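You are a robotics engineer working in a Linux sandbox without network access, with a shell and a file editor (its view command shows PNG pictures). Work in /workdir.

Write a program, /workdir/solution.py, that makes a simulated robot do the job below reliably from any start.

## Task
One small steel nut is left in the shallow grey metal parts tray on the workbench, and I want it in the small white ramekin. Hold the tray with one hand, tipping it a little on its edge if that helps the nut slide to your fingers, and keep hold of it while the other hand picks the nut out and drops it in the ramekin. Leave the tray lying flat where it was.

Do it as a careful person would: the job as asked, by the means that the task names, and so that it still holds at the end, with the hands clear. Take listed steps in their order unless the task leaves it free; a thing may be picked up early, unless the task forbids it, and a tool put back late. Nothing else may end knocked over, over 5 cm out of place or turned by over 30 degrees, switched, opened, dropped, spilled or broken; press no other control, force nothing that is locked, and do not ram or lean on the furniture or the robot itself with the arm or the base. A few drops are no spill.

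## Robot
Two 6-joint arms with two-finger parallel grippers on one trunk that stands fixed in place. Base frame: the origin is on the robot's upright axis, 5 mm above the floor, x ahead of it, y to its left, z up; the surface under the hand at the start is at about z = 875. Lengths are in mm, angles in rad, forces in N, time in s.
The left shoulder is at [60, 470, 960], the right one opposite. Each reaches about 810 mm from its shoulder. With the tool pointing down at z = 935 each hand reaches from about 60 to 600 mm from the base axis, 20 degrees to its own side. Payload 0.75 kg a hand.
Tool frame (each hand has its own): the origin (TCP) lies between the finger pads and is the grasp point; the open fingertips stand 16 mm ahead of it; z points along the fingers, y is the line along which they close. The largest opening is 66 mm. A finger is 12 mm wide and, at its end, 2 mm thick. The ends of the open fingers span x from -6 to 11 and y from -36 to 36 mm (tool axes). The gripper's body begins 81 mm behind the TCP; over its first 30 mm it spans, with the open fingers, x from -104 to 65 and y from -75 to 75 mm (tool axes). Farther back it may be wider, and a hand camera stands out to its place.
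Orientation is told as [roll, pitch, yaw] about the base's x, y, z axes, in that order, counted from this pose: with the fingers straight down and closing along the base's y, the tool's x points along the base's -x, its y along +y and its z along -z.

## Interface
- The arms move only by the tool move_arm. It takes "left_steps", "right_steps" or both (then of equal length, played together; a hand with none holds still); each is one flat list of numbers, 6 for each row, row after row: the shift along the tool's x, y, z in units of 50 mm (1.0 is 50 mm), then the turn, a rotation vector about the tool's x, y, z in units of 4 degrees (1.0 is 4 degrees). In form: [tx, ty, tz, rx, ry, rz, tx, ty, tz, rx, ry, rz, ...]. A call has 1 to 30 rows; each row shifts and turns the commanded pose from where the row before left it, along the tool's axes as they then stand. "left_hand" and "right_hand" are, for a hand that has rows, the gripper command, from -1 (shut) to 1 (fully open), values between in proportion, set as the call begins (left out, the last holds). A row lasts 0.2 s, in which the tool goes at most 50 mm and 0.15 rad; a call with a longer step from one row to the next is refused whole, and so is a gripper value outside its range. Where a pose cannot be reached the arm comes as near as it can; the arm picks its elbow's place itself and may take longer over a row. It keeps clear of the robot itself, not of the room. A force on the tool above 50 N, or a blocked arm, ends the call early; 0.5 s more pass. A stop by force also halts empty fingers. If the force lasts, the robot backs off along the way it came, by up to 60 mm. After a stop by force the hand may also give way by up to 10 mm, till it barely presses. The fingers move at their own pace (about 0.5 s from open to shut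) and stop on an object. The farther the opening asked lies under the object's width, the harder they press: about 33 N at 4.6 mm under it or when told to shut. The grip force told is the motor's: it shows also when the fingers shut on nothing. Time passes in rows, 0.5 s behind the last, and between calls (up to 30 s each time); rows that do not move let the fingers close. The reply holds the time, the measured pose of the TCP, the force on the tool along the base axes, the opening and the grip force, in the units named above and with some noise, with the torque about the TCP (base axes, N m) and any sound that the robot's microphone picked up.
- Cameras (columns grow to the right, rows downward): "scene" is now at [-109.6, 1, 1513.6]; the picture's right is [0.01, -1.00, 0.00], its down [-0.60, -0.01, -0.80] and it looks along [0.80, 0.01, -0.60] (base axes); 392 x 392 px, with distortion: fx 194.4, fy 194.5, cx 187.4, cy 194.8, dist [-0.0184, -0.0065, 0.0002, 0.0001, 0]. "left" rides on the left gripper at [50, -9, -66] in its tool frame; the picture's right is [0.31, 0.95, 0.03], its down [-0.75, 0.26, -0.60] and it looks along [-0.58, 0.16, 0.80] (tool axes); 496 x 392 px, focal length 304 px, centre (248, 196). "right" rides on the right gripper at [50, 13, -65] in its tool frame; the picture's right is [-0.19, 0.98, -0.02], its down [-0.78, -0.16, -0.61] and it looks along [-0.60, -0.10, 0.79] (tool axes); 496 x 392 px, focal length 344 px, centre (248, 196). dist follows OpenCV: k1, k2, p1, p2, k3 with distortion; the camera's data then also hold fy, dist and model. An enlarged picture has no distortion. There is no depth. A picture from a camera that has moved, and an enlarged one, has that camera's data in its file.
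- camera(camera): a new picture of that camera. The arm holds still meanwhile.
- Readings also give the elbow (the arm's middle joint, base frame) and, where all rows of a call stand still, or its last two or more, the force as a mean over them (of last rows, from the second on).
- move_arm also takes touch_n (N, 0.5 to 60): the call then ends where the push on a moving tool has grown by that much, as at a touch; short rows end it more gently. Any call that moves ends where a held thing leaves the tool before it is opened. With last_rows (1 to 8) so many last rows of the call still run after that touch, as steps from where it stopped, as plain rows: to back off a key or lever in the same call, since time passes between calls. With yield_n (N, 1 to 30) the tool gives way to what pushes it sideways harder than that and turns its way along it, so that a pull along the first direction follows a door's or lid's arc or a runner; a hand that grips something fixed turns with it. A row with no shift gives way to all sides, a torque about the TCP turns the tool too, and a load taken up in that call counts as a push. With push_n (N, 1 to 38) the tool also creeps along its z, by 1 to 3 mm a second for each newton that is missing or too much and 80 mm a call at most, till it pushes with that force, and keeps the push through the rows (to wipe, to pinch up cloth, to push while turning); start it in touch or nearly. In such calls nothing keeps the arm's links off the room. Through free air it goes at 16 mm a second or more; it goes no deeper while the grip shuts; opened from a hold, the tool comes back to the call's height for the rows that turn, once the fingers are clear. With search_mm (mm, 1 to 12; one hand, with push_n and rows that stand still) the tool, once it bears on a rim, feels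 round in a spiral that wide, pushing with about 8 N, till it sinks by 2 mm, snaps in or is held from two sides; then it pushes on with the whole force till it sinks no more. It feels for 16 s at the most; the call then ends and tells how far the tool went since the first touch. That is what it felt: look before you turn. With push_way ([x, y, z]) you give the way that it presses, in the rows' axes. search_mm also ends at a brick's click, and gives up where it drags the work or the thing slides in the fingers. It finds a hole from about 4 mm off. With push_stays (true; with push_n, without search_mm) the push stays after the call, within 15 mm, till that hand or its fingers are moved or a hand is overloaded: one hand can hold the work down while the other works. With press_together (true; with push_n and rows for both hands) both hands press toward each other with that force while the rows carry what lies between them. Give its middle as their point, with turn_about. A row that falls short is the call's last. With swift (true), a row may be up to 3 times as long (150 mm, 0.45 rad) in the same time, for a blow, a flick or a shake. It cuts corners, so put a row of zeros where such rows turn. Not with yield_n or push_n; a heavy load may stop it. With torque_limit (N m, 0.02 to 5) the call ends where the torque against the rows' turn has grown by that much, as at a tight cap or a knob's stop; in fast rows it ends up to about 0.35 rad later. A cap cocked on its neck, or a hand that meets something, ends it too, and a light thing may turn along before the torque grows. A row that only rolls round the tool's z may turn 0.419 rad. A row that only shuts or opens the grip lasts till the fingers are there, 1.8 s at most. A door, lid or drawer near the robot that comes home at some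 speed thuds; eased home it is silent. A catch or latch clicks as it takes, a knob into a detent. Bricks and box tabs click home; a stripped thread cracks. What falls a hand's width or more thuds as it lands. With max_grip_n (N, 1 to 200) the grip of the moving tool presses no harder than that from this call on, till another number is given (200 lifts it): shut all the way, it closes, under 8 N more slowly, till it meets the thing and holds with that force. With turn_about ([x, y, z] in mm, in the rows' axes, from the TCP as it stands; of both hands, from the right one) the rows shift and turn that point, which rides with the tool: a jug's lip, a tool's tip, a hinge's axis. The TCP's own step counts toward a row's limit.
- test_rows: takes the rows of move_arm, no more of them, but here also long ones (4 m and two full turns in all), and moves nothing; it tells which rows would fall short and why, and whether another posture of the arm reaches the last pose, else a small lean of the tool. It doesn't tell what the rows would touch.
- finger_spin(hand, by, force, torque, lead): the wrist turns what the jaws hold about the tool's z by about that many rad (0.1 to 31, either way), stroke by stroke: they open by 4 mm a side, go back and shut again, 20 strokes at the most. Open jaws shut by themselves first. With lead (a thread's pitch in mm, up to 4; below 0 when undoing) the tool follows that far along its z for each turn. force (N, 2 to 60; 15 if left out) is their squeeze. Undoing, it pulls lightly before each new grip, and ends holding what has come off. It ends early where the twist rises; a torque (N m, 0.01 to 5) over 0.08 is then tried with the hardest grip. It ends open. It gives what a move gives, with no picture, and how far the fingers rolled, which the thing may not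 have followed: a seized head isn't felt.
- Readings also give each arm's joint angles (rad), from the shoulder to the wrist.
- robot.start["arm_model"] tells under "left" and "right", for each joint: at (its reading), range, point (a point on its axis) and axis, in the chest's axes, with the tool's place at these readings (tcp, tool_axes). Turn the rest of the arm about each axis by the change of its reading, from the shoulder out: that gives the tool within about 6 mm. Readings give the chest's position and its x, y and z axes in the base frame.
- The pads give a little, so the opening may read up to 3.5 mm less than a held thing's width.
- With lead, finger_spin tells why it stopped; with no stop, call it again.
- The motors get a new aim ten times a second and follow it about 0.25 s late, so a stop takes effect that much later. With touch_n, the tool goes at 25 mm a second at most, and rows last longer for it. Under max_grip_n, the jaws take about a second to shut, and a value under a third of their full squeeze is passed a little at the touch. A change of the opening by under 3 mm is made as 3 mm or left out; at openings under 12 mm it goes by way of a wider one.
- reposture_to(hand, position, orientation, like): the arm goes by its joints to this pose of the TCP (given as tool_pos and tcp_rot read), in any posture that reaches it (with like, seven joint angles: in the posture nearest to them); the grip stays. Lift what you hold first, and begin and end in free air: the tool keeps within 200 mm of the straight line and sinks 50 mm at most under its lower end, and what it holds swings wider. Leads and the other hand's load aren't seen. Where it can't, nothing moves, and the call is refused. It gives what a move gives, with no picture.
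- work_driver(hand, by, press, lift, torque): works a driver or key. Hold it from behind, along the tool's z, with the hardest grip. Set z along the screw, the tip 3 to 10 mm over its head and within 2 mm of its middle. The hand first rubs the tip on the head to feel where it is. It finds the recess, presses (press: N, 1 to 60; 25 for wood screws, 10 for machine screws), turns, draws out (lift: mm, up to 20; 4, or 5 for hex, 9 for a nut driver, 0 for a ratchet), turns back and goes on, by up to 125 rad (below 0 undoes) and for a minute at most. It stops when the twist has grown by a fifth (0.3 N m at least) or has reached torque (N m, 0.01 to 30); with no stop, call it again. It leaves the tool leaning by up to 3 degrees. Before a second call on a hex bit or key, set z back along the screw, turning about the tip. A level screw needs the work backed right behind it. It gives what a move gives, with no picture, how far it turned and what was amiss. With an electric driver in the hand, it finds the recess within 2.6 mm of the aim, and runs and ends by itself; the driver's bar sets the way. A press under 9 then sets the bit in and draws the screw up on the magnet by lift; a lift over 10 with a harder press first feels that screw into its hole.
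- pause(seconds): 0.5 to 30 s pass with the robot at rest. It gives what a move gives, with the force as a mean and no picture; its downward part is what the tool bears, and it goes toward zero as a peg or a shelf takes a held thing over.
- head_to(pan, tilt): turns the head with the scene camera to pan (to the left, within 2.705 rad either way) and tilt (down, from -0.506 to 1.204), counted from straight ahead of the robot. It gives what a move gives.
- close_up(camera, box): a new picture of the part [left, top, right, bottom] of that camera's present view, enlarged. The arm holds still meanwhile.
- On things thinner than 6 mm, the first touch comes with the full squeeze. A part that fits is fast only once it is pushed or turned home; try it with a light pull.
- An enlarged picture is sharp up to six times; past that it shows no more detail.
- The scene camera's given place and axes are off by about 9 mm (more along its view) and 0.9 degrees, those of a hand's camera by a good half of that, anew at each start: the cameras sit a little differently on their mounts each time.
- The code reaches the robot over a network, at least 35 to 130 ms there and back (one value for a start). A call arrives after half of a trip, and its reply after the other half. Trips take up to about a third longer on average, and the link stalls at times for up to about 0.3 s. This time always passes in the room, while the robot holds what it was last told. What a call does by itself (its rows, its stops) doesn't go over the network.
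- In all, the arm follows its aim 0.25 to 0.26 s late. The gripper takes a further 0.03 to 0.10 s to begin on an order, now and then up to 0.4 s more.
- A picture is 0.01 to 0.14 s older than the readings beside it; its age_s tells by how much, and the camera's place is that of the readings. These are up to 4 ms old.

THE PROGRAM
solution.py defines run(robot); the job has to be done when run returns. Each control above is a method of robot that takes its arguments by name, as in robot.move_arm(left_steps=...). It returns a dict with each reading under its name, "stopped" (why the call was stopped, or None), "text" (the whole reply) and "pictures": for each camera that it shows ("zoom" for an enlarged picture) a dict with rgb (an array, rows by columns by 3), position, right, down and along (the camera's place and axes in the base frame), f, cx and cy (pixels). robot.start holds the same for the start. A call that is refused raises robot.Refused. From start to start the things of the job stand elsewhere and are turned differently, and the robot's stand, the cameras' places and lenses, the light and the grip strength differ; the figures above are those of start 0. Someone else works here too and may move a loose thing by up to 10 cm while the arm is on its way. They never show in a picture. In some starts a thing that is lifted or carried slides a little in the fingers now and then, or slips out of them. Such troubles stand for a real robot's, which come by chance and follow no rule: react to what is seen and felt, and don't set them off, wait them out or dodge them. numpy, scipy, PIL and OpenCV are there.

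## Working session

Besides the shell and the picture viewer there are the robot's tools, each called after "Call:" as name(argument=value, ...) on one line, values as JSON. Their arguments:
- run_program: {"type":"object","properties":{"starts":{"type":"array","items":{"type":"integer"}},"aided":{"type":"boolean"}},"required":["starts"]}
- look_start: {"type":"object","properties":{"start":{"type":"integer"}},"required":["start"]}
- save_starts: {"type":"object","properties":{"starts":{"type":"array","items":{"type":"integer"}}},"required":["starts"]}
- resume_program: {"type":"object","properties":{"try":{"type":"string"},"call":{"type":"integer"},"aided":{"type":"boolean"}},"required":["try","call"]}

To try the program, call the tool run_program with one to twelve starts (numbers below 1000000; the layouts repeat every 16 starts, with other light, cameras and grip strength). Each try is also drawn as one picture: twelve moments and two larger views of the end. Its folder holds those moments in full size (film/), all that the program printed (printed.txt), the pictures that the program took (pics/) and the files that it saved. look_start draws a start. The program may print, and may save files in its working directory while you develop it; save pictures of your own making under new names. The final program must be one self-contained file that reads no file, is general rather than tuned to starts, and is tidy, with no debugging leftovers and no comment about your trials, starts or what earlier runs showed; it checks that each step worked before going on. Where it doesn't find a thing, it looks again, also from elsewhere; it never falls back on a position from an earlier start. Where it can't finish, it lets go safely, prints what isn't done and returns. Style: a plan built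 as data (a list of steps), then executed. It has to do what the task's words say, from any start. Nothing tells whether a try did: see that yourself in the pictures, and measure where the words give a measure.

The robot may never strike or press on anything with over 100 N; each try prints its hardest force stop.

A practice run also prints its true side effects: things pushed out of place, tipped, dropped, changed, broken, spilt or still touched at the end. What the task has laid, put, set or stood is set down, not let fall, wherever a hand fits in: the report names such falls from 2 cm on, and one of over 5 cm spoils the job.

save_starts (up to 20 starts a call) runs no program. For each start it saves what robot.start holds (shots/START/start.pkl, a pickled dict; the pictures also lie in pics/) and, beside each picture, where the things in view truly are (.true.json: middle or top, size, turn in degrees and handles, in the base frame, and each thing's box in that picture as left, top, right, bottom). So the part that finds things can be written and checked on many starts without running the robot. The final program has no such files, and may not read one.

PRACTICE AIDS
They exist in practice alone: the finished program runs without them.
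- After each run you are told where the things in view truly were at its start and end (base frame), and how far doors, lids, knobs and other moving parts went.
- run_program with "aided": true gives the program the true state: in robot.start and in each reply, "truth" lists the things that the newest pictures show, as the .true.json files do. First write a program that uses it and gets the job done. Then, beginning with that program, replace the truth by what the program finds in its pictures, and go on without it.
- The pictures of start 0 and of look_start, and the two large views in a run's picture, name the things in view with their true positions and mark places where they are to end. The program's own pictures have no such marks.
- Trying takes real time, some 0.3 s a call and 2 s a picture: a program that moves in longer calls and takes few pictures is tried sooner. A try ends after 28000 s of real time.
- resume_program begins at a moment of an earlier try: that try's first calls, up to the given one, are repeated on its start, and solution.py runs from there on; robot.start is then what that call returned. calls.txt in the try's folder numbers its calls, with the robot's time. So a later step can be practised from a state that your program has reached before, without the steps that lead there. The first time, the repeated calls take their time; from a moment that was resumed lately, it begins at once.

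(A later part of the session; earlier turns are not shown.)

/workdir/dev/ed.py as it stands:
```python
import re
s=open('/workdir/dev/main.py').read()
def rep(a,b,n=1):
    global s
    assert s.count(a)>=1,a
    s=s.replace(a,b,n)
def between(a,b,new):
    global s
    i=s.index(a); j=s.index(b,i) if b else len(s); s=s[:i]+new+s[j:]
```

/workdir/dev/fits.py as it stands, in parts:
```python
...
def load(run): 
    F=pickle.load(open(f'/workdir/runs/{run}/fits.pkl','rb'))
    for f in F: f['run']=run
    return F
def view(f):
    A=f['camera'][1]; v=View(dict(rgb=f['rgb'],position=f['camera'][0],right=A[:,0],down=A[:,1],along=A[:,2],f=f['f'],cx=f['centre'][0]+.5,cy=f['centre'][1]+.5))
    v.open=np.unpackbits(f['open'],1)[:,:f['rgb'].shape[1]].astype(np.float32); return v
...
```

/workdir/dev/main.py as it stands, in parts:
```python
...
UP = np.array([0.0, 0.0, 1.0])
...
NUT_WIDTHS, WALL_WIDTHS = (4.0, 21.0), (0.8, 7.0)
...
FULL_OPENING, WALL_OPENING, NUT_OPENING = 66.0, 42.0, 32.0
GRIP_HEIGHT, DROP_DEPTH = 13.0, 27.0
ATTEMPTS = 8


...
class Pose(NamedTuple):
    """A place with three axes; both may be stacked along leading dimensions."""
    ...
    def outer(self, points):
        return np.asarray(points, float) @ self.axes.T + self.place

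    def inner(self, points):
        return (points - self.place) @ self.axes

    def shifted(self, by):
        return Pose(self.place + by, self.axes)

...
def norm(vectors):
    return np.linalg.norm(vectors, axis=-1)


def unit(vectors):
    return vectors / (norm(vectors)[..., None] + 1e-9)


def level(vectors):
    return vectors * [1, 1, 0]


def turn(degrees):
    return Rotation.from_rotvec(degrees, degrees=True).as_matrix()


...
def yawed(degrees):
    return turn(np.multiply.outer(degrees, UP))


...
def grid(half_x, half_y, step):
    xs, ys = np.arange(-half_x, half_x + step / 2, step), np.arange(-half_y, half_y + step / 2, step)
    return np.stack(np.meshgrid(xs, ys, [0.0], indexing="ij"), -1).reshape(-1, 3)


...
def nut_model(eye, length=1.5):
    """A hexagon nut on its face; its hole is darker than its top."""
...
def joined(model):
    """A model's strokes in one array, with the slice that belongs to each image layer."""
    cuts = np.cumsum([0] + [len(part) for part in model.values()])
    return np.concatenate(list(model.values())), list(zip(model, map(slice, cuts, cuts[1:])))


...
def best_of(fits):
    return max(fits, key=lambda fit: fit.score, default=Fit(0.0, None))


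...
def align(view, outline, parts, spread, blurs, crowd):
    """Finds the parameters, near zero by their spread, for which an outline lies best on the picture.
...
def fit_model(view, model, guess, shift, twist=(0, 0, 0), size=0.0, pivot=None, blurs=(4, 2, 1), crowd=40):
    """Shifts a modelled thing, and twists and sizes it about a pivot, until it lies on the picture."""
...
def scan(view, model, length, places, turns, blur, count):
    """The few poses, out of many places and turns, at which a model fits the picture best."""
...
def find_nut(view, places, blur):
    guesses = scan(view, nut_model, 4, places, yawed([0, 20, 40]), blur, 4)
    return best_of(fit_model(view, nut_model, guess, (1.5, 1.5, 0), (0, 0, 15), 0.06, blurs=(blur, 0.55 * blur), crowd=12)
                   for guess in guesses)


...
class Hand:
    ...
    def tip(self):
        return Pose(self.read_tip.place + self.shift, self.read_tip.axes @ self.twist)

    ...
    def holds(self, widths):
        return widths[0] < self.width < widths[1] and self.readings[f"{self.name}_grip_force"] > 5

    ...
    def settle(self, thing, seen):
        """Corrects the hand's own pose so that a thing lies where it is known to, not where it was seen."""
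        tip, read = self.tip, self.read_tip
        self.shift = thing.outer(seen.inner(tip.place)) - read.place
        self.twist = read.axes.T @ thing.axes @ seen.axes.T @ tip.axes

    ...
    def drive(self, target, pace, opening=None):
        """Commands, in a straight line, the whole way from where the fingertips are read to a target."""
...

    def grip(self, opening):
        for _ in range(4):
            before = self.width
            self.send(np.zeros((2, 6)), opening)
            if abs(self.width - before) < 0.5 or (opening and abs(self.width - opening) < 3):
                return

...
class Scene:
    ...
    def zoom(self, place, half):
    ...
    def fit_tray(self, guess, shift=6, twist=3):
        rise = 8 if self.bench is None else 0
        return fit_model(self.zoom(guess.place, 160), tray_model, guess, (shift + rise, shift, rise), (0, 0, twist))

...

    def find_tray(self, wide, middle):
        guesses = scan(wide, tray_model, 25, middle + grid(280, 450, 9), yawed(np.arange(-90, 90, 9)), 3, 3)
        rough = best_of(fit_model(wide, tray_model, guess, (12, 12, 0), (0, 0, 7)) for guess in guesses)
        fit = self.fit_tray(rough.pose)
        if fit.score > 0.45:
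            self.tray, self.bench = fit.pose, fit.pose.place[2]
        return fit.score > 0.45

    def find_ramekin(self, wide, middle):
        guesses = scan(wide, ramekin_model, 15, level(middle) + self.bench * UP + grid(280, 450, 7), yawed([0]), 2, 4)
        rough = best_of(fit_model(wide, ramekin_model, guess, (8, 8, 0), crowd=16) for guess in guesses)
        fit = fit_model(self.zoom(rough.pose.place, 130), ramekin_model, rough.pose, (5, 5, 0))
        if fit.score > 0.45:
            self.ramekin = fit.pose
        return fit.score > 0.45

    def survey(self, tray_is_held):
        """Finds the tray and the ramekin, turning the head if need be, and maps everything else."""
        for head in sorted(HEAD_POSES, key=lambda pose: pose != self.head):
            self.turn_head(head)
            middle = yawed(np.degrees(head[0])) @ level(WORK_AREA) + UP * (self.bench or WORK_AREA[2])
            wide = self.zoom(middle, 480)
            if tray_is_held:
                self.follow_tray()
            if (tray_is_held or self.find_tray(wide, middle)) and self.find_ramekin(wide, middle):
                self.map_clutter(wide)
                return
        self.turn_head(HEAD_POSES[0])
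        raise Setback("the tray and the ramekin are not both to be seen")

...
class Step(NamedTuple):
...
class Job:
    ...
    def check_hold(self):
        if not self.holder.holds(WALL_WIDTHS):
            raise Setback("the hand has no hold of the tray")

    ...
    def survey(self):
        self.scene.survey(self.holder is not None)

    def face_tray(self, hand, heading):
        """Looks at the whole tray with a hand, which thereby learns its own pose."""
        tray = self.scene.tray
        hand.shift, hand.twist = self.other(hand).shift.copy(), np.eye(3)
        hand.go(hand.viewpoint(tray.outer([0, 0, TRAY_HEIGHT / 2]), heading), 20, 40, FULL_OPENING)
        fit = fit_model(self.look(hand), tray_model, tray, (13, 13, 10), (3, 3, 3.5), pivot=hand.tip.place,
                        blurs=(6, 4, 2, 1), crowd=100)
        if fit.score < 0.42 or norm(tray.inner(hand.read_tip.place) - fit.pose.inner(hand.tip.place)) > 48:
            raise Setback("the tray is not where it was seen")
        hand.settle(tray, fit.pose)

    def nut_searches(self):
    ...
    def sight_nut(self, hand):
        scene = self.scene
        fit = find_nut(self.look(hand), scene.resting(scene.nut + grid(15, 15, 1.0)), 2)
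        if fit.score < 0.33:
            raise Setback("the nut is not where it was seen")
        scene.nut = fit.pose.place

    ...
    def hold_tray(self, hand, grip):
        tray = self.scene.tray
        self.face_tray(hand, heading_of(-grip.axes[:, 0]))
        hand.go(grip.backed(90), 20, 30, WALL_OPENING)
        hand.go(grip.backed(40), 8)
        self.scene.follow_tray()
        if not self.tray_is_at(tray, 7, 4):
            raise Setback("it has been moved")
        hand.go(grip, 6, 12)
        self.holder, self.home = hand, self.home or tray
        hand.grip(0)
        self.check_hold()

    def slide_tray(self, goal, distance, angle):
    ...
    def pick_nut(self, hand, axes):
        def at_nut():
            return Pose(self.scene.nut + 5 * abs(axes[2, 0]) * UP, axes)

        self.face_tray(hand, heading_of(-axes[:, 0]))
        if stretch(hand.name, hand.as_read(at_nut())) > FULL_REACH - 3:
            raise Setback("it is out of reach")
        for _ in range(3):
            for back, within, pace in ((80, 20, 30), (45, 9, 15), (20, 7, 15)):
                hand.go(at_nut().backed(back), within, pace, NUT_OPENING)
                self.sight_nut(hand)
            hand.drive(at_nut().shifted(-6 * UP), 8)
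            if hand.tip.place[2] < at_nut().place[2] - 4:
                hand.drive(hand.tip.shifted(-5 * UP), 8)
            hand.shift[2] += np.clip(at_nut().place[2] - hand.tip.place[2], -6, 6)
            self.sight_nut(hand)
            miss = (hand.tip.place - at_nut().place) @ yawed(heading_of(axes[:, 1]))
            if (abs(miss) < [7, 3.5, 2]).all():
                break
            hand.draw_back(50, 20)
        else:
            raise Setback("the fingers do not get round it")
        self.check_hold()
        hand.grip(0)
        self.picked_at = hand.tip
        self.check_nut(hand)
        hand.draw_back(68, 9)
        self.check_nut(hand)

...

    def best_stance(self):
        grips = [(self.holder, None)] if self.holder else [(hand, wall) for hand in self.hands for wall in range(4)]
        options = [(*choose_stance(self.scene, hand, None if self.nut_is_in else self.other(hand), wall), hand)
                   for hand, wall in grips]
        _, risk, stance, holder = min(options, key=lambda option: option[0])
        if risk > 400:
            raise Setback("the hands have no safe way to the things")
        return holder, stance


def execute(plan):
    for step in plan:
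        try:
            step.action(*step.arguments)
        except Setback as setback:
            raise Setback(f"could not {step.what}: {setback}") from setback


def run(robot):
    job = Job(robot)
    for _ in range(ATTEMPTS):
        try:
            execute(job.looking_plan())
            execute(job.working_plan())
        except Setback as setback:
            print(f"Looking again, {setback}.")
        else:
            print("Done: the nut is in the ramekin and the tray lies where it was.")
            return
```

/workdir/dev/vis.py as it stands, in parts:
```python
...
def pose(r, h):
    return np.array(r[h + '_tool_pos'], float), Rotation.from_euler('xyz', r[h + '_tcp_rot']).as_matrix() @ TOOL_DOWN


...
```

View /workdir/m.png

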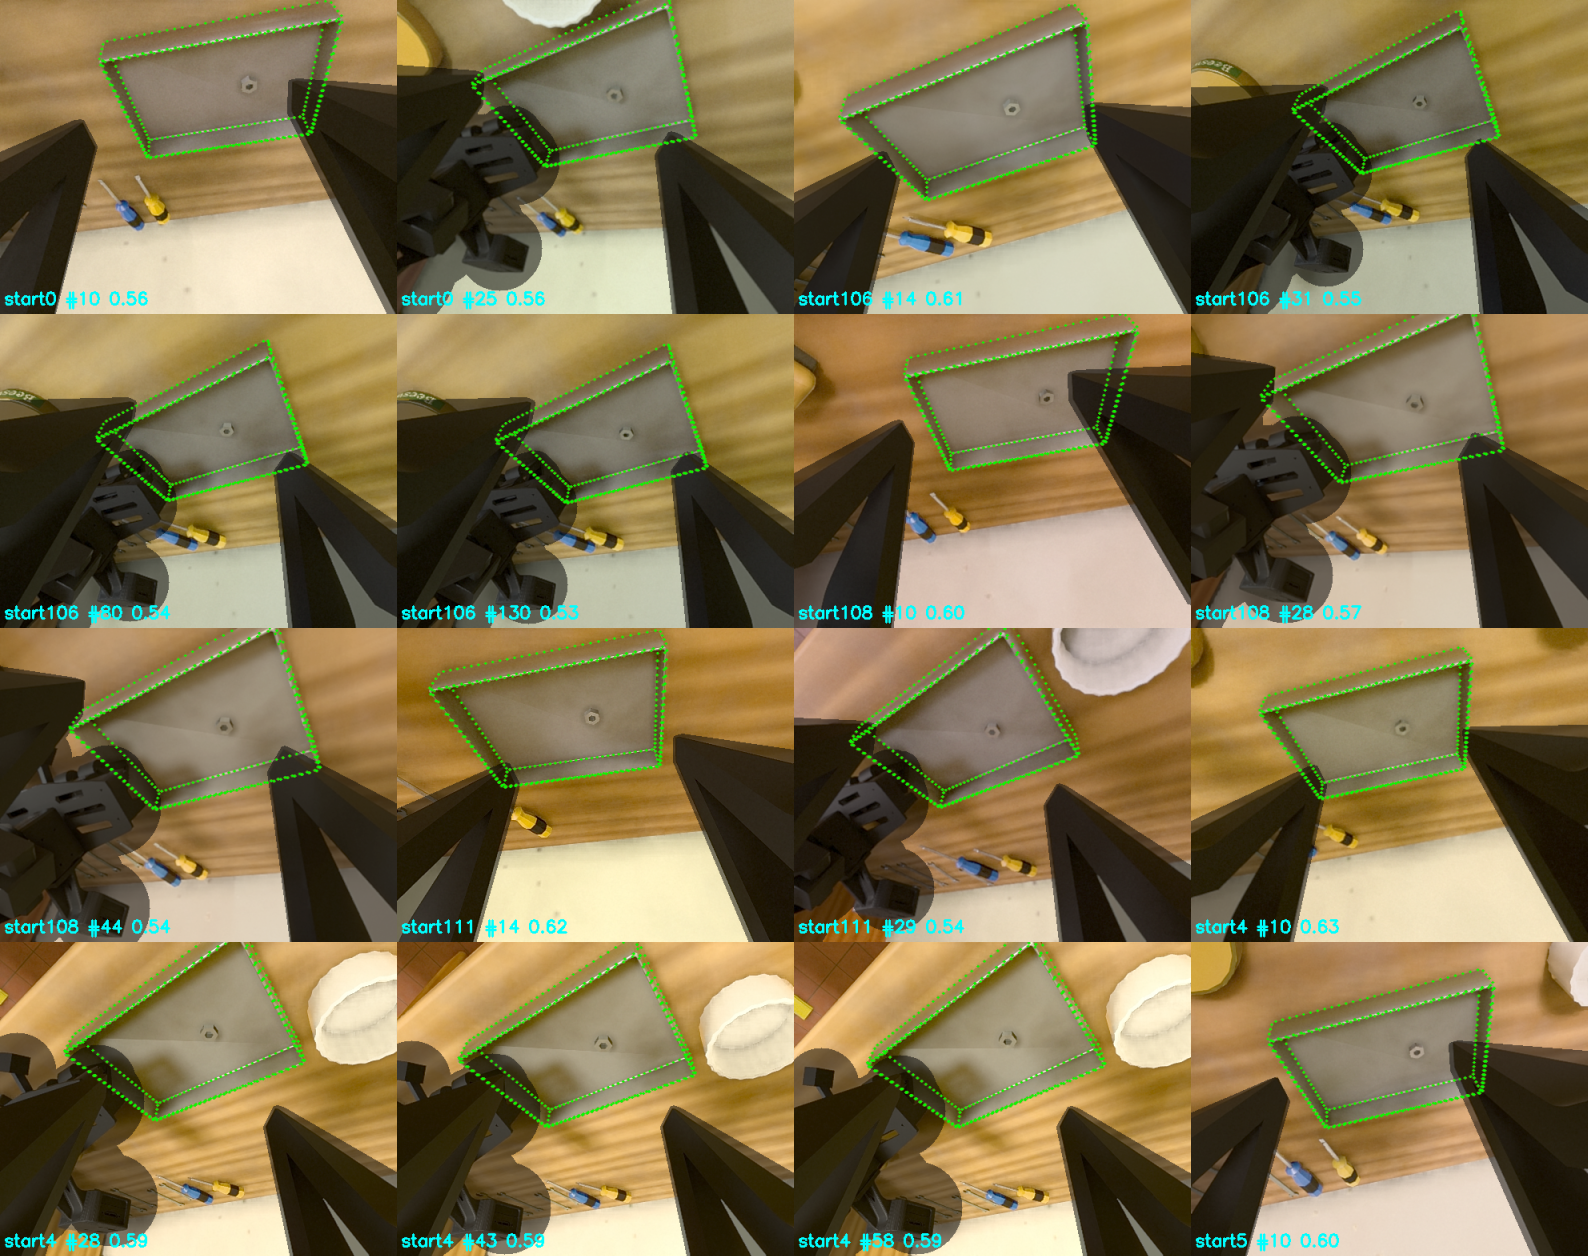

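```bash
cd /workdir/dev; cat > t10.py <<'E'
from fits import *
import glob,os,collections
runs=[os.path.basename(r) for r in sorted(glob.glob('/workdir/runs/009_*'))]
for r in runs:
    F=load(r); G=collections.defaultdict(list)
    for f in F:
        if f['name']=='<lambda>' or 'pivot' in f['k'] or f['n']>75: continue
        cam='S' if f['camera'][0][2]>1400 else 'H'
        x=fit_model(view(f),getattr(main,f['name']),Pose(*f['guess']),*f['a'],**f['k'])
        best=max(g['score'] for g in F if g['n']==f['n'] and g['name']==f['name'])
        G[f['name'][:3]+cam+('+' if f['score']==best else '-')].append((f['score'],x.score,norm(x.pose.place-f['pose'][0])))
    print(r)
    print('  '+' | '.join(f"{k} {np.min(v,0)[1]:.2f}-{np.max(v,0)[1]:.2f} d{np.max(v,0)[2]:.0f}" if k[-1]=='+' else f"{k} <{np.max(v,0)[1]:.2f}" for k,v in sorted(G.items())))
E
python t10.py; cd ..; awk '/STEP pick/{c++} c==1' runs/009_start0/log.txt | head -75 | cut -c1-130
```

```text
009_start0
  nutH+ 0.47-0.65 d0 | nutH- <0.15 | nutS+ 0.66-0.66 d0 | nutS- <0.18 | ramH+ 0.39-0.41 d0 | ramS+ 0.65-0.76 d0 | ramS- <0.28 | traS+ 0.45-0.63 d8 | traS- <0.21
009_start106
  nutH+ 0.56-0.67 d0 | nutH- <0.17 | nutS+ 0.55-0.55 d0 | nutS- <0.21 | ramS+ 0.69-0.81 d0 | ramS- <0.44 | traS+ 0.52-0.63 d2 | traS- <0.31
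009_start108
  nutH+ 0.14-0.66 d1 | nutH- <0.15 | nutS+ 0.57-0.60 d0 | nutS- <0.20 | ramH+ 0.50-0.50 d0 | ramS+ 0.66-0.71 d0 | ramS- <0.37 | traS+ 0.48-0.62 d1 | traS- <0.30
009_start111
  nutH+ 0.39-0.61 d0 | nutH- <0.20 | nutS+ 0.63-0.63 d0 | nutS- <0.18 | ramH+ 0.48-0.54 d0 | ramS+ 0.70-0.80 d0 | ramS- <0.47 | traS+ 0.45-0.57 d12 | traS- <0.33
009_start4
  nutH+ 0.01-0.16 d4 | nutH- <0.07 | nutS+ 0.48-0.56 d0 | nutS- <0.19 | ramS+ 0.68-0.70 d0 | ramS- <0.41 | traS+ 0.48-0.59 d4 | traS- <0.28
009_start5
  nutH+ 0.48-0.68 d0 | nutH- <0.17 | nutS+ 0.61-0.61 d0 | nutS- <0.17 | ramH+ 0.52-0.57 d0 | ramS+ 0.67-0.77 d0 | ramS- <0.30 | traS+ 0.52-0.67 d3 | traS- <0.34
STEP pick the nut up
    #24 left to [ 455.5   51.1 1032.2] err [-1.7 -3.7 11.2] F [-21.  20. -12.] w 66.0 d 591
    #25 fit <lambda> 0.46 [-6.9  1.1  4.2] [0. 0. 0.]
    #25 fit tray_model 0.58 [ 3.4 -0.5 -1.3] [-0.8 -1.8  0.1]
        shift [ -3.1 -15.5  14.2] twist [ 0.9  1.8 -0.1]
    #26 left to [514.3  30.8 955.9] err [  1.5   0.4 -18.5] F [ 17. -18.   1.] w 32.0 d 543
    #27 nut [0.6, 0.16, 0.06, 0.03] [549.5  -7.3 884.1]
    #28 left to [534.4   9.3 925.5] err [-0.4  2.5 18.2] F [-18.  17.  -3.] w 32.0 d 557
    #29 left to [534.4   9.3 925.5] err [ 2.5 -0.1  1.7] F [-19.  18.  -2.] w 32.0 d 560
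    #30 nut [0.66, 0.14, 0.13, 0.02] [550.2  -7.5 884.1]
    #31 left to [543.5  -0.1 903.9] err [-0.7 -0.1 -1.3] F [-20.  19.  -1.] w 32.0 d 568
    #32 nut [0.7, 0.12, 0.13, 0.05] [553.   -9.6 884.1]
    #33 left to [553.   -9.6 880.5] err [ 2.1 -2.  13.6] F [-23.  20.   6.] w 32.0 d 577
    #34 nut [0.71, 0.11, 0.14, 0.08] [551.4  -6.5 884.1]
    #35 left to [555.1 -11.6 910.1] err [ -1.6   0.9 -15.3] F [-23.  20.  -3.] w 32.0 d 581
    #36 left to [537.5   7.4 930.9] err [ -1.8  -1.7 -23.1] F [ 23. -22.   0.] w 32.0 d 563
    #37 left to [537.5   7.4 930.9] err [ 0.4 -0.   0.4] F [ 22. -21.  -0.] w 32.0 d 562
    #38 left to [524.5  23.  955.9] err [ 1.  -1.2  1.4] F [ 20. -19.  -0.] w 32.0 d 554
    #39 nut [0.58, 0.12, 0.11, 0.02] [545.9  -2.3 884.1]
    #40 left to [530.8  14.3 925.5] err [ 0.7  3.  27.7] F [-0. -0.  5.] w 32.0 d 554
    #41 left to [530.8  14.3 925.5] err [-1.4  2.3 -5.6] F [-18.  16.  -2.] w 32.0 d 554
    #42 nut [0.59, 0.13, 0.14, 0.07] [547.4  -3.6 884.1]
    #43 left to [540.6   3.8 903.9] err [ 0.8 -0.2  0.2] F [-21.  20.  -3.] w 32.0 d 565
    #44 nut [0.67, 0.14, 0.13, 0.05] [548.4  -4.1 884.1]
    #45 left to [548.4  -4.1 880.5] err [0.3 0.1 7.4] F [-20.  19.   4.] w 32.0 d 571
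    #46 nut [0.68, 0.12, 0.15, 0.11] [548.2  -3.7 884.1]
    #49 left to [551.3  -4.7 908.6] err [ -3.2  -0.2 -14.3] F [-18.  17.  -4.] w 14.5 d 575
    #50 left to [527.8  20.9 945. ] err [ -1.3  -3.1 -16.9] F [ 22. -20.   0.] w 14.5 d 553
    #51 left to [527.8  20.9 945. ] err [0.4 0.1 0.5] F [ 21. -21.  -0.] w 14.5 d 552
STEP drop the nut in the ramekin
    #52 left to [406.2  33.2 954.8] err [2.8 0.5 2. ] F [ 13. -16.  -0.] w 14.5 d 504
    #53 fit ramekin_model 0.43 [ 1.2 -3.4  0.2] [0. 0. 0.]
        shift [ -4.3 -12.1   6.6] twist [ 0.9  1.8 -0.1]
    #54 left to [411.1  27.2 934.2] err [-3.7  5.3 18.1] F [-12.  15.  -4.] w 14.5 d 506
    #55 left to [411.1  27.2 934.2] err [ 0.7 -0.3  0. ] F [-10.  14.  -2.] w 14.5 d 509
    #56 fit ramekin_model 0.41 [ 0.9 -0.6 -0.1] [0. 0. 0.]
        shift [ -5.1 -11.5   6.6] twist [ 0.9  1.8 -0.1]
    #57 left to [419.8  16.2 896.8] err [-0.5 -0.3  0.1] F [-13.  15.   1.] w 14.5 d 513
    #59 left to [419.5  15.8 918.8] err [  0.6  -0.4 -11.6] F [-7.  9. -5.] w 22.5 d 519
    #60 left to [404.2  34.6 962.5] err [ 2.5 -3.5 -5.6] F [ 14. -16.  -1.] w 22.5 d 513
    #61 nut [0.49, 0.26, 0.16, 0.11] [417.   17.3 885.1]
STEP take the picking hand away
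    #62 left to [406.7  31.1 978.9] err [-2.5  2.7 -5.7] F [-0. -0. -9.] w 22.5 d 520
    #63 left to [ 392.    49.2 1020.1] err [-0.2 -0.4  1.1] F [ 2. -4. -6.] w 22.5 d 520
    #64 left to [ 251.8  226.5 1340. ] err [-5.   9.7  4.6] F [ 2. -1. -9.] w 22.5 d 507
STEP put the tray where it was
    #65 fit tray_model 0.49 [ 0.2 -0.4  0. ] [ 0.   0.  -1.1]
    #66 right to [ 563.5 -176.4  888.9] err [-1.7 11.6  0.2] F [17. 18.  9.] w 2.3 d 558
    #67 fit tray_model 0.52 [-4.   0.1  0. ] [0.  0.  3.4]
    #68 right to [ 561.5 -176.3  889.2] err [0.5 0.2 0. ] F [19. 17. 10.] w 2.3 d 552
    #69 fit tray_model 0.52 [ 3.3 -0.6  0. ] [ 0.   0.  -2.2]
STEP let go of the tray
    #70 right to [ 562.  -176.1  895.2] err [ 1.2 -7.1 -5.9] F [-4. -2. -0.] w 32.7 d 552
    #72 right to [ 563.3 -183.2  911.2] err [ -4.   -2.4 -13.9] F [-10.  -5.  -8.] w 32.2 d 556
    #73 right to [ 516.3 -175.  1020.1] err [ 1.8 -1.4 -7.9] F [-0. -1. -8.] w 32.2 d 567
    #74 right to [ 321.  -302.7 1340. ] err [-9.4 -8.3  3.7] F [  0.   3. -10.] w 32.2 d 513
    #75 right to [ 237.8 -216.1 1340. ] err [-6.1 -7.2  7.7] F [ -3.  -6. -17.] w 32.2 d 521
STEP see that the tray lies where it was
    #76 fit tray_model 0.54 [ 0.8 -0.8  0. ] [0.  0.  0.5]
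    #76 fit tray_model 0.24 [-2.5  2.2  0. ] [0.  0.  1.8]
    #76 fit tray_model 0.24 [6.7 8.3 0. ] [0.  0.  4.8]
    #77 fit tray_model 0.64 [ 8.3 -1.7  0. ] [0.  0.  0.8]
    #76 fit ramekin_model 0.80 [-1.8 -2.4  0. ] [0. 0. 0.]
    #76 fit ramekin_model 0.26 [ 6.4 -0.8  0. ] [0. 0. 0.]
    #76 fit ramekin_model 0.25 [-2.8 -3.7  0. ] [0. 0. 0.]
    #76 fit ramekin_model 0.22 [0.7 2.5 0. ] [0. 0. 0.]
    #78 fit ramekin_model 0.71 [-1.3  0.   0. ] [0. 0. 0.]
```

```bash
cd /workdir/dev; cat > t11.py <<'E'
from fits import *
for run,n0,ns in (('009_start0',25,(27,30,32)),('009_start111',29,None),('009_start5',24,None),('009_start108',44,None)):
    F=load(run); f=[f for f in F if f['n']==n0 and f['name']=='tray_model'][0]
    if ns is None: ns=sorted({g['n'] for g in F if g['n']>n0 and g['name']=='nut_model'})[:3]
    g=Pose(*f['guess']); old=Pose(*f['pose']); v=view(f)
    r=fit_model(v,tray_model,g,*f['a'],**f['k'])
    v.camera=Pose(g.outer(old.inner(v.camera.place)), g.axes@old.axes.T@v.camera.axes)
    print(run,'bench',g.place[2].round(1),'new-old z',(r.pose.inner(f['k']['pivot'])-old.inner(f['k']['pivot'])))
    views=[v]+[view([x for x in F if x['n']==n][0]) for n in ns]
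    A=np.zeros((3,3));b=np.zeros(3)
    for v in views:
        x=find_nut(v,g.outer(grid(30,30,1)+[0,30,4]),2)
        shape,parts=joined(nut_model(x.pose.inner(v.camera.place))); pts=x.pose.outer(shape.reshape(-1,3))-x.pose.place
        def outline(p): return (pts@(turn(-p[:,3:6])*(1+p[:,6,None,None]))+(x.pose.place+p[:,:3])[:,None]).reshape(len(p),-1,2,3)
        p,sc=align(v,outline,parts,[1,1,0,0,0,5,.1],(2,1),20)
        d=unit(x.pose.place-v.camera.place); M=np.eye(3)-np.outer(d,d); A+=M;b+=M@v.camera.place
        print('  ',x.pose.place,f"size {1+p[6]:.3f} sc {sc:.2f} cam h {v.camera.place[2]-x.pose.place[2]:.0f} ang {np.degrees(np.arccos(-d[2])):.0f}")
    print('   tri',np.linalg.solve(A,b))
E
python t11.py; cd ..; for r in runs/009_*; do grep -B1 -m1 "STEP bring" $r/log.txt | head -1; done; grep -h "nut" runs/009_start0/*.txt | grep -i "size\|truly" | head -3; ls runs/009_start0
```

```text
009_start0 bench 880.1 new-old z [-1.5  0.4 -1.4]
   [544.9  -1.5 884.1] size 0.984 sc 0.41 cam h 228 ang 34
   [549.6  -7.4 884.1] size 1.090 sc 0.55 cam h 100 ang 51
   [550.3  -7.5 884.1] size 1.115 sc 0.61 cam h 87 ang 47
   [553.   -9.6 884.1] size 1.158 sc 0.65 cam h 63 ang 54
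   tri [537.7   4.6 898.7]
009_start111 bench 878.1 new-old z [-1.7  2.6 -3.8]
   [469.8 -74.3 882.1] size 0.940 sc 0.40 cam h 227 ang 38
   [475.3 -76.7 882.1] size 1.019 sc 0.52 cam h 111 ang 50
   [476.2 -78.4 882.1] size 1.040 sc 0.60 cam h 90 ang 50
   [477.5 -79.5 882.1] size 1.083 sc 0.55 cam h 63 ang 55
   tri [464.2 -68.2 894. ]
009_start5 bench 875.9 new-old z [-0.9 -1.8  0.5]
   [474.5  28.9 879.9] size 1.012 sc 0.51 cam h 221 ang 34
   [475.7  27.9 879.9] size 1.020 sc 0.61 cam h 132 ang 40
   [476.8  27.3 879.9] size 1.027 sc 0.66 cam h 95 ang 46
   [478.   26.8 879.9] size 1.040 sc 0.67 cam h 71 ang 52
   tri [473.   31.8 885.3]
009_start108 bench 892.9 new-old z [-0.3  2.4 -1.5]
   [536.2   0.7 896.9] size 0.990 sc 0.46 cam h 217 ang 36
   [535.8  -1.5 896.9] size 1.009 sc 0.51 cam h 131 ang 39
   [537.   -3.8 896.9] size 1.018 sc 0.55 cam h 90 ang 47
   [537.7  -4.4 896.9] size 1.031 sc 0.63 cam h 73 ang 47
   tri [529.8   5.  907.7]
    #15 right to [ 561.2 -174.2  893.1] err [-1.7 -0.3 -1.7] F [-2. -1.  4.] w 42.1 d 552
    #19 right to [ 578.2 -138.5  881.6] err [-3.1 -1.2 -3.8] F [-18. -12.  -1.] w 41.9 d 561
    #16 right to [ 565.  -160.   905.9] err [-2.3 -0.4 -1.8] F [-6. -3.  3.] w 41.9 d 548
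    #19 right to [ 613.5 -197.3  891.1] err [-3.1  1.3 -2.7] F [-18.  -8.   1.] w 42.0 d 546
    #16 right to [ 584.5 -259.   888.1] err [-2.1 -1.6 -0.4] F [-2. -0.  5.] w 42.1 d 517
    #16 right to [456.  -98.3 888.9] err [-0.5  2.6  2.5] F [3. 6. 7.] w 41.9 d 535
calls.txt
film
film.png
fits.pkl
log.txt
pics
printed.txt
solution.py
```

```bash
cd /workdir/dev; cat > e2.py <<'E'
exec(open('ed.py').read())
rep('''GRIP_HEIGHT, DROP_DEPTH = 13.0, 27.0
ATTEMPTS = 8
''','''GRIP_HEIGHT, DROP_DEPTH, SAG = 13.0, 27.0, 5.0
ATTEMPTS, ATTEMPTS_PER_HOLD = 12, 4
''')
rep('''    def grip(self, opening):
''','''    def touch_down(self, target):
        """Lowers the fingertips past a target until they rest on something, and takes that for its height."""
        aim = target
        for _ in range(4):
            aim = aim.shifted(-6 * UP)
            self.drive(aim, 8)
            if self.tip.place[2] > aim.place[2] + 3:
                break
        self.shift[2] += target.place[2] - self.tip.place[2]

    def grip(self, opening):
''')
rep('''            hand.drive(at_nut().shifted(-6 * UP), 8)
            if hand.tip.place[2] < at_nut().place[2] - 4:
                hand.drive(hand.tip.shifted(-5 * UP), 8)
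            hand.shift[2] += np.clip(at_nut().place[2] - hand.tip.place[2], -6, 6)
''','''            hand.touch_down(at_nut())
''')
rep("(abs(miss) < [7, 3.5, 2]).all()","(abs(miss[:2]) < [7, 3.5]).all()")
rep("blurs=(6, 4, 2, 1), crowd=100)","blurs=(6, 4, 2, 1), crowd=240)")
rep('''        hand.settle(tray, fit.pose)
''','''        hand.settle(tray, fit.pose.shifted(SAG * UP))
''')
rep("grid(15, 15, 1.0)","grid(22, 22, 1.0)")
between('''    def find_tray(self''','''    def survey(self, tray''','''    def find_tray(self, wide, middle):
        guesses = scan(wide, tray_model, 25, middle + grid(280, 450, 9), yawed(np.arange(-90, 90, 9)), 3, 3)
        rough = best_of(fit_model(wide, tray_model, guess, (12, 12, 0), (0, 0, 7)) for guess in guesses)
        fit = self.fit_tray(rough.pose) if guesses else rough
        if fit.score > 0.44:
            self.tray, self.bench = fit.pose, fit.pose.place[2]
        return fit.score > 0.44

    def find_ramekin(self, wide, middle):
        guesses = scan(wide, ramekin_model, 15, level(middle) + self.bench * UP + grid(280, 450, 7), yawed([0]), 2, 4)
        rough = best_of(fit_model(wide, ramekin_model, guess, (8, 8, 0), crowd=16) for guess in guesses)
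        fit = fit_model(self.zoom(rough.pose.place, 130), ramekin_model, rough.pose, (5, 5, 0)) if guesses else rough
        if fit.score > 0.5:
            self.ramekin = fit.pose
        return fit.score > 0.5

''')
rep("(shift + rise, shift, rise), (0, 0, twist))","(shift + rise, shift, rise), (0, 0, twist),\n                         crowd=100)")
rep('''        self.holder, self.home = hand, self.home or tray
        hand.grip(0)
        self.check_hold()
''','''        self.holder = hand
        hand.grip(0)
        self.check_hold()
        self.home = self.home or tray
''')
rep('''    def best_stance(self):''','''    def leaving_plan(self):
        plan = [Step("take the hand away", self.withdraw, (hand,)) for hand in self.hands if hand is not self.holder]
        if self.holder and self.holder.holds(WALL_WIDTHS):
            plan += [Step("put the tray where it was", self.slide_tray, (self.home, 4, 2))]
        return plan + [Step("let go of the tray", self.let_go)] * bool(self.holder)

    def best_stance(self):''')
between('def run(robot):',None,'''def succeeds(*planners):
    """Builds and executes one plan after the other, and tells of a setback."""
    try:
        for planner in planners:
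            execute(planner())
    except Setback as setback:
        print(f"Setback: {setback}.")
        return False
    return True


def run(robot):
    job = Job(robot)
    for attempt in range(1, ATTEMPTS + 1):
        if succeeds(job.looking_plan, job.working_plan):
            print("Done: the nut is in the ramekin and the tray lies where it was.")
            return
        if attempt % ATTEMPTS_PER_HOLD == 0:
            for step in job.leaving_plan():
                succeeds([step].copy)
    print("Not done:", "the tray may not lie where it was." if job.nut_is_in else "the nut is not in the ramekin.")
''')
open('main.py','w').write(s)
E
python e2.py; cd ..; cat dev/main.py dev/wrap.py > solution.py; python -c "import solution"
```

```text
(no output)
```

Call:
run_program(starts=[4,106,201,202,203,205,206,209,210,211,214,215])

```text
start 4: the program ran to its end; ended at 111 s after 89 calls; force stops 0; side effects: none; picture: runs/010_start4/film.png
truly, at the start (base frame, mm): bolt tray middle [613.0, -165.0, 890.0], turned -96.0 degrees; steel nut middle [616.0, -135.0, 882.0], turned -96.0 degrees; ramekin middle [517.0, 50.0, 896.0], turned 38.0 degrees; tin of beeswax middle [445.0, -300.0, 885.0], turned -41.0 degrees; empty ginger beer can middle [521.0, 198.0, 932.0], turned -92.0 degrees; boot brush middle [426.0, -405.0, 895.0], turned -100.0 degrees; empty lemonade can middle [491.0, 323.0, 932.0], turned -63.0 degrees; rubber boot middle [411.0, -609.0, 1061.0], turned -115.0 degrees
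truly, at the end (base frame, mm): bolt tray middle [611.0, -165.0, 890.0], turned -96.0 degrees; steel nut middle [526.0, 39.0, 883.0], turned -112.0 degrees; ramekin middle [517.0, 50.0, 896.0], turned 38.0 degrees
truly, parts that move: can crusher ram slides from 0 (shut) to 122 (open) mm: -0 at the start, -0 to -0 on the way, -0 at the end; can crusher lever turns from 0 (shut) to 115 (open) degrees: -0 at the start, -0 to -0 on the way, -0 at the end
Setback: could not pick the nut up: the nut is not where it was seen.
Done: the nut is in the ramekin and the tray lies where it was.

start 106: the program ran to its end; ended at 90 s after 74 calls; force stops 0; side effects: none; picture: runs/010_start106/film.png
truly, at the start (base frame, mm): bolt tray middle [562.0, -51.0, 890.0], turned -85.0 degrees; ramekin middle [350.0, 150.0, 896.0], turned -7.0 degrees; empty ginger beer can middle [401.0, 244.0, 932.0], turned -43.0 degrees; empty lemonade can middle [353.0, 337.0, 932.0], turned -49.0 degrees; can crusher ram middle [519.0, 449.0, 1052.0], slid to -0.0 (shut 0.0, open 122.0); rubber boot middle [543.0, -501.0, 1061.0], turned -123.0 degrees; can crusher lever middle [568.0, 418.0, 1238.0], turned to -0.0 degrees (shut 0.0, open 115.0); empty tonic can middle [359.0, 524.0, 932.0], turned -68.0 degrees; boot brush middle [425.0, -326.0, 895.0], turned -94.0 degrees
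truly, at the end (base frame, mm): bolt tray middle [560.0, -51.0, 890.0], turned -84.0 degrees; steel nut middle [358.0, 146.0, 883.0], turned -64.0 degrees; ramekin middle [350.0, 150.0, 896.0], turned -7.0 degrees; can crusher lever middle [568.0, 418.0, 1238.0], turned to -0.0 degrees (shut 0.0, open 115.0)
truly, parts that move: can crusher ram slides from 0 (shut) to 122 (open) mm: -0 at the start, -0 to -0 on the way, -0 at the end; can crusher lever turns from 0 (shut) to 115 (open) degrees: -0 at the start, -0 to -0 on the way, -0 at the end
Done: the nut is in the ramekin and the tray lies where it was.

start 201: the program ran to its end; ended at 89 s after 73 calls; force stops 0; side effects: none; picture: runs/010_start201/film.png
truly, at the start (base frame, mm): bolt tray middle [563.0, -100.0, 896.0], turned -96.0 degrees; steel nut middle [566.0, -71.0, 889.0], turned -96.0 degrees; ramekin middle [406.0, 87.0, 902.0], turned 145.0 degrees; tin of beeswax middle [387.0, -213.0, 891.0], turned -101.0 degrees; boot brush middle [361.0, -343.0, 901.0], turned -93.0 degrees; empty ginger beer can middle [462.0, 300.0, 939.0], turned -155.0 degrees; empty lemonade can middle [396.0, 375.0, 939.0], turned -110.0 degrees
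truly, at the end (base frame, mm): bolt tray middle [565.0, -103.0, 896.0], turned -97.0 degrees; steel nut middle [407.0, 82.0, 890.0], turned -112.0 degrees; ramekin middle [406.0, 87.0, 902.0], turned 145.0 degrees; can crusher lever middle [660.0, 359.0, 1244.0], turned to -0.0 degrees (shut 0.0, open 115.0)
truly, parts that move: can crusher ram slides from 0 (shut) to 122 (open) mm: -0 at the start, -0 to -0 on the way, -0 at the end; can crusher lever turns from 0 (shut) to 115 (open) degrees: -0 at the start, -0 to -0 on the way, -0 at the end
Done: the nut is in the ramekin and the tray lies where it was.

start 202: the program ran to its end; ended at 90 s after 72 calls; force stops 0; side effects: none; picture: runs/010_start202/film.png
truly, at the start (base frame, mm): bolt tray middle [562.0, -51.0, 890.0], turned -85.0 degrees; steel nut middle [559.0, -21.0, 882.0], turned -85.0 degrees; ramekin middle [350.0, 150.0, 896.0], turned -7.0 degrees; empty ginger beer can middle [401.0, 244.0, 932.0], turned -43.0 degrees; empty lemonade can middle [353.0, 337.0, 932.0], turned -49.0 degrees; rubber boot middle [544.0, -500.0, 1061.0], turned -124.0 degrees; medium jar of damson jam middle [728.0, -808.0, 1184.0], turned -69.0 degrees; can crusher ram middle [519.0, 449.0, 1052.0], slid to -0.0 (shut 0.0, open 122.0); can crusher lever middle [568.0, 418.0, 1238.0], turned to -0.0 degrees (shut 0.0, open 115.0); boot brush middle [425.0, -326.0, 895.0], turned -94.0 degrees; medium jar of damson jam middle [734.0, -894.0, 1184.0], turned -69.0 degrees
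truly, at the end (base frame, mm): bolt tray middle [563.0, -51.0, 890.0], turned -84.0 degrees; steel nut middle [365.0, 147.0, 883.0], turned -70.0 degrees; ramekin middle [350.0, 150.0, 896.0], turned -7.0 degrees; can crusher lever middle [568.0, 418.0, 1238.0], turned to -0.0 degrees (shut 0.0, open 115.0); empty lemonade can middle [353.0, 337.0, 932.0], turned -49.0 degrees; empty ginger beer can middle [403.0, 246.0, 932.0], turned -43.0 degrees; can crusher ram middle [519.0, 449.0, 1052.0], slid to -0.0 (shut 0.0, open 122.0)
truly, parts that move: can crusher ram slides from 0 (shut) to 122 (open) mm: -0 at the start, -0 to -0 on the way, -0 at the end; can crusher lever turns from 0 (shut) to 115 (open) degrees: -0 at the start, -0 to -0 on the way, -0 at the end
Done: the nut is in the ramekin and the tray lies where it was.

start 203: the program ran to its end; ended at 90 s after 71 calls; force stops 0; side effects: none; picture: runs/010_start203/film.png
truly, at the start (base frame, mm): bolt tray middle [581.0, -69.0, 894.0], turned -88.0 degrees; ramekin middle [352.0, 53.0, 900.0], turned -22.0 degrees; empty ginger beer can middle [450.0, 276.0, 937.0], turned -126.0 degrees; rubber boot middle [536.0, -539.0, 1065.0], turned -123.0 degrees; empty lemonade can middle [368.0, 417.0, 937.0], turned -38.0 degrees; tin of beeswax middle [434.0, -193.0, 889.0], turned -63.0 degrees; medium jar of damson jam middle [702.0, -834.0, 1187.0], turned -72.0 degrees; medium jar of damson jam middle [704.0, -920.0, 1187.0], turned -73.0 degrees; empty tonic can middle [330.0, 508.0, 937.0], turned -126.0 degrees; can crusher ram middle [568.0, 432.0, 1057.0], slid to -0.0 (shut 0.0, open 122.0)
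truly, at the end (base frame, mm): bolt tray middle [582.0, -69.0, 894.0], turned -88.0 degrees; steel nut middle [357.0, 43.0, 888.0], turned -105.0 degrees; ramekin middle [352.0, 53.0, 900.0], turned -22.0 degrees; can crusher lever middle [615.0, 399.0, 1242.0], turned to -0.0 degrees (shut 0.0, open 115.0)
truly, parts that move: can crusher ram slides from 0 (shut) to 122 (open) mm: -0 at the start, -0 to -0 on the way, -0 at the end; can crusher lever turns from 0 (shut) to 115 (open) degrees: -0 at the start, -0 to -0 on the way, -0 at the end
Done: the nut is in the ramekin and the tray lies where it was.

start 205: the program ran to its end; ended at 89 s after 73 calls; force stops 0; side effects: none; picture: runs/010_start205/film.png
truly, at the start (base frame, mm): bolt tray middle [568.0, 32.0, 886.0], turned -85.0 degrees; steel nut middle [566.0, 62.0, 879.0], turned -85.0 degrees; ramekin middle [330.0, 147.0, 892.0], turned 97.0 degrees; empty ginger beer can middle [406.0, 305.0, 929.0], turned -135.0 degrees; tin of beeswax middle [412.0, -111.0, 881.0], turned -108.0 degrees; empty lemonade can middle [346.0, 416.0, 929.0], turned -106.0 degrees; boot brush middle [450.0, -234.0, 891.0], turned -45.0 degrees; can crusher ram middle [526.0, 532.0, 1049.0], slid to -0.0 (shut 0.0, open 122.0); can crusher lever middle [575.0, 502.0, 1234.0], turned to -0.0 degrees (shut 0.0, open 115.0)
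truly, at the end (base frame, mm): bolt tray middle [567.0, 33.0, 886.0], turned -84.0 degrees; steel nut middle [333.0, 140.0, 880.0], turned -135.0 degrees; ramekin middle [330.0, 147.0, 892.0], turned 97.0 degrees; can crusher lever middle [575.0, 502.0, 1234.0], turned to -0.0 degrees (shut 0.0, open 115.0)
truly, parts that move: can crusher ram slides from 0 (shut) to 122 (open) mm: -0 at the start, -0 to -0 on the way, -0 at the end; can crusher lever turns from 0 (shut) to 115 (open) degrees: -0 at the start, -0 to -0 on the way, -0 at the end
Done: the nut is in the ramekin and the tray lies where it was.

start 206: the program ran to its end; ended at 80 s after 64 calls; force stops 0; side effects: none; picture: runs/010_start206/film.png
truly, at the start (base frame, mm): bolt tray middle [517.0, 4.0, 898.0], turned -92.0 degrees; steel nut middle [518.0, 34.0, 891.0], turned -92.0 degrees; ramekin middle [343.0, 109.0, 904.0], turned 104.0 degrees; tin of beeswax middle [375.0, -94.0, 893.0], turned -147.0 degrees; boot brush middle [355.0, -215.0, 903.0], turned -118.0 degrees; empty ginger beer can middle [359.0, 327.0, 941.0], turned -49.0 degrees; empty lemonade can middle [353.0, 460.0, 941.0], turned -123.0 degrees; rubber boot middle [456.0, -477.0, 1069.0], turned -57.0 degrees
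truly, at the end (base frame, mm): bolt tray middle [517.0, 3.0, 898.0], turned -91.0 degrees; steel nut middle [350.0, 100.0, 892.0], turned -88.0 degrees; ramekin middle [343.0, 110.0, 904.0], turned 104.0 degrees; can crusher lever middle [581.0, 469.0, 1246.0], turned to -0.0 degrees (shut 0.0, open 115.0); empty ginger beer can middle [359.0, 327.0, 941.0], turned -49.0 degrees
truly, parts that move: can crusher ram slides from 0 (shut) to 122 (open) mm: -0 at the start, -0 to -0 on the way, -0 at the end; can crusher lever turns from 0 (shut) to 115 (open) degrees: -0 at the start, -0 to -0 on the way, -0 at the end
Done: the nut is in the ramekin and the tray lies where it was.

start 209: the program ran to its end; ended at 185 s after 138 calls; force stops 0; side effects: muddy boot was pushed out of place; picture: runs/010_start209/film.png
truly, at the start (base frame, mm): bolt tray middle [530.0, 27.0, 896.0], turned -89.0 degrees; steel nut middle [529.0, 57.0, 888.0], turned -89.0 degrees; ramekin middle [424.0, 186.0, 902.0], turned -169.0 degrees; tin of beeswax middle [342.0, -88.0, 891.0], turned -91.0 degrees; empty ginger beer can middle [399.0, 359.0, 938.0], turned -66.0 degrees; boot brush middle [378.0, -239.0, 901.0], turned -49.0 degrees; empty lemonade can middle [302.0, 481.0, 938.0], turned -73.0 degrees; can crusher ram middle [525.0, 529.0, 1058.0], slid to -0.0 (shut 0.0, open 122.0); empty tonic can middle [356.0, 572.0, 938.0], turned -94.0 degrees; rubber boot middle [468.0, -454.0, 1067.0], turned -77.0 degrees; can crusher lever middle [571.0, 495.0, 1244.0], turned to -0.0 degrees (shut 0.0, open 115.0)
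truly, at the end (base frame, mm): bolt tray middle [528.0, 28.0, 896.0], turned -88.0 degrees; steel nut middle [425.0, 182.0, 889.0], turned -66.0 degrees; ramekin middle [421.0, 187.0, 902.0], turned -167.0 degrees; can crusher lever middle [571.0, 495.0, 1244.0], turned to -0.0 degrees (shut 0.0, open 115.0); rubber boot middle [426.0, -490.0, 1067.0], turned -56.0 degrees
truly, parts that move: can crusher ram slides from 0 (shut) to 122 (open) mm: -0 at the start, -0 to -0 on the way, -0 at the end; can crusher lever turns from 0 (shut) to 115 (open) degrees: -0 at the start, -0 to -0 on the way, -0 at the end
Setback: could not pick the nut up: the nut is not where it was seen.
Setback: the hands have no safe way to the things.
Setback: the hands have no safe way to the things.
Setback: could not find the nut: the nut is not to be seen.
Done: the nut is in the ramekin and the tray lies where it was.

start 210: the program ran to its end; ended at 85 s after 63 calls; force stops 0; side effects: none; picture: runs/010_start210/film.png
truly, at the start (base frame, mm): bolt tray middle [534.0, 28.0, 893.0], turned -92.0 degrees; steel nut middle [535.0, 58.0, 885.0], turned -92.0 degrees; ramekin middle [358.0, 154.0, 899.0], turned -42.0 degrees; tin of beeswax middle [342.0, -100.0, 888.0], turned -85.0 degrees; empty ginger beer can middle [307.0, 369.0, 935.0], turned -40.0 degrees; boot brush middle [352.0, -249.0, 898.0], turned -41.0 degrees; rubber boot middle [406.0, -406.0, 1064.0], turned -127.0 degrees; empty lemonade can middle [386.0, 537.0, 935.0], turned -116.0 degrees; can crusher ram middle [554.0, 529.0, 1055.0], slid to -0.0 (shut 0.0, open 122.0)
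truly, at the end (base frame, mm): bolt tray middle [537.0, 28.0, 893.0], turned -92.0 degrees; steel nut middle [365.0, 146.0, 886.0], turned -88.0 degrees; ramekin middle [358.0, 154.0, 899.0], turned -42.0 degrees
truly, parts that move: can crusher ram slides from 0 (shut) to 122 (open) mm: -0 at the start, -0 to -0 on the way, -0 at the end; can crusher lever turns from 0 (shut) to 115 (open) degrees: -0 at the start, -0 to -0 on the way, -0 at the end
Done: the nut is in the ramekin and the tray lies where it was.

start 211: the program ran to its end; ended at 83 s after 67 calls; force stops 0; side effects: none; picture: runs/010_start211/film.png
truly, at the start (base frame, mm): bolt tray middle [546.0, -97.0, 896.0], turned -85.0 degrees; steel nut middle [544.0, -67.0, 889.0], turned -85.0 degrees; ramekin middle [383.0, 76.0, 902.0], turned 111.0 degrees; empty ginger beer can middle [277.0, 233.0, 939.0], turned -90.0 degrees; tin of beeswax middle [372.0, -237.0, 891.0], turned -106.0 degrees; empty lemonade can middle [347.0, 331.0, 939.0], turned -128.0 degrees; boot brush middle [401.0, -386.0, 901.0], turned -63.0 degrees; can crusher ram middle [511.0, 403.0, 1059.0], slid to -0.0 (shut 0.0, open 122.0); can crusher lever middle [559.0, 372.0, 1244.0], turned to -0.0 degrees (shut 0.0, open 115.0)
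truly, at the end (base frame, mm): bolt tray middle [546.0, -98.0, 896.0], turned -85.0 degrees; steel nut middle [383.0, 73.0, 890.0], turned -93.0 degrees; ramekin middle [383.0, 76.0, 902.0], turned 111.0 degrees; can crusher lever middle [559.0, 372.0, 1244.0], turned to -0.0 degrees (shut 0.0, open 115.0); empty ginger beer can middle [277.0, 233.0, 939.0], turned -90.0 degrees; can crusher ram middle [511.0, 403.0, 1059.0], slid to -0.0 (shut 0.0, open 122.0); empty lemonade can middle [347.0, 331.0, 939.0], turned -128.0 degrees
truly, parts that move: can crusher ram slides from 0 (shut) to 122 (open) mm: -0 at the start, -0 to -0 on the way, -0 at the end; can crusher lever turns from 0 (shut) to 115 (open) degrees: -0 at the start, -0 to -0 on the way, -0 at the end
Done: the nut is in the ramekin and the tray lies where it was.

start 214: the program ran to its end; ended at 87 s after 68 calls; force stops 0; side effects: none; picture: runs/010_start214/film.png
truly, at the start (base frame, mm): bolt tray middle [528.0, 40.0, 899.0], turned -92.0 degrees; steel nut middle [529.0, 70.0, 891.0], turned -92.0 degrees; ramekin middle [311.0, 141.0, 905.0], turned -162.0 degrees; tin of beeswax middle [388.0, -83.0, 894.0], turned -97.0 degrees; empty ginger beer can middle [304.0, 396.0, 941.0], turned -103.0 degrees; boot brush middle [351.0, -221.0, 904.0], turned -81.0 degrees; empty lemonade can middle [307.0, 499.0, 941.0], turned -113.0 degrees; rubber boot middle [444.0, -404.0, 1070.0], turned -110.0 degrees; can crusher ram middle [548.0, 541.0, 1062.0], slid to -0.0 (shut 0.0, open 122.0); empty tonic can middle [405.0, 590.0, 941.0], turned -49.0 degrees; can crusher lever middle [593.0, 505.0, 1247.0], turned to -0.0 degrees (shut 0.0, open 115.0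)
truly, at the end (base frame, mm): bolt tray middle [529.0, 38.0, 899.0], turned -91.0 degrees; steel nut middle [313.0, 136.0, 892.0], turned -98.0 degrees; ramekin middle [311.0, 141.0, 905.0], turned -162.0 degrees; rubber boot middle [444.0, -404.0, 1070.0], turned -110.0 degrees
truly, parts that move: can crusher ram slides from 0 (shut) to 122 (open) mm: -0 at the start, -0 to -0 on the way, -0 at the end; can crusher lever turns from 0 (shut) to 115 (open) degrees: -0 at the start, -0 to -0 on the way, -0 at the end
Done: the nut is in the ramekin and the tray lies where it was.

start 215: the program ran to its end; ended at 84 s after 68 calls; force stops 0; side effects: none; picture: runs/010_start215/film.png
truly, at the start (base frame, mm): bolt tray middle [552.0, -85.0, 902.0], turned -87.0 degrees; steel nut middle [550.0, -55.0, 894.0], turned -87.0 degrees; ramekin middle [388.0, 28.0, 908.0], turned -44.0 degrees; tin of beeswax middle [400.0, -242.0, 897.0], turned -126.0 degrees; boot brush middle [393.0, -332.0, 907.0], turned -87.0 degrees; empty ginger beer can middle [396.0, 280.0, 944.0], turned -121.0 degrees; empty lemonade can middle [297.0, 408.0, 944.0], turned -67.0 degrees; rubber boot middle [504.0, -544.0, 1073.0], turned -131.0 degrees; can crusher ram middle [534.0, 416.0, 1064.0], slid to -0.0 (shut 0.0, open 122.0); can crusher lever middle [581.0, 383.0, 1249.0], turned to -0.0 degrees (shut 0.0, open 115.0)
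truly, at the end (base frame, mm): bolt tray middle [552.0, -84.0, 902.0], turned -87.0 degrees; steel nut middle [388.0, 26.0, 895.0], turned -113.0 degrees; ramekin middle [388.0, 28.0, 908.0], turned -44.0 degrees; can crusher lever middle [581.0, 383.0, 1249.0], turned to -0.0 degrees (shut 0.0, open 115.0); empty ginger beer can middle [396.0, 280.0, 944.0], turned -121.0 degrees; empty lemonade can middle [297.0, 408.0, 944.0], turned -67.0 degrees
truly, parts that move: can crusher ram slides from 0 (shut) to 122 (open) mm: -0 at the start, -0 to -0 on the way, -0 at the end; can crusher lever turns from 0 (shut) to 115 (open) degrees: -0 at the start, -0 to -0 on the way, -0 at the end
Done: the nut is in the ramekin and the tray lies where it was.
```

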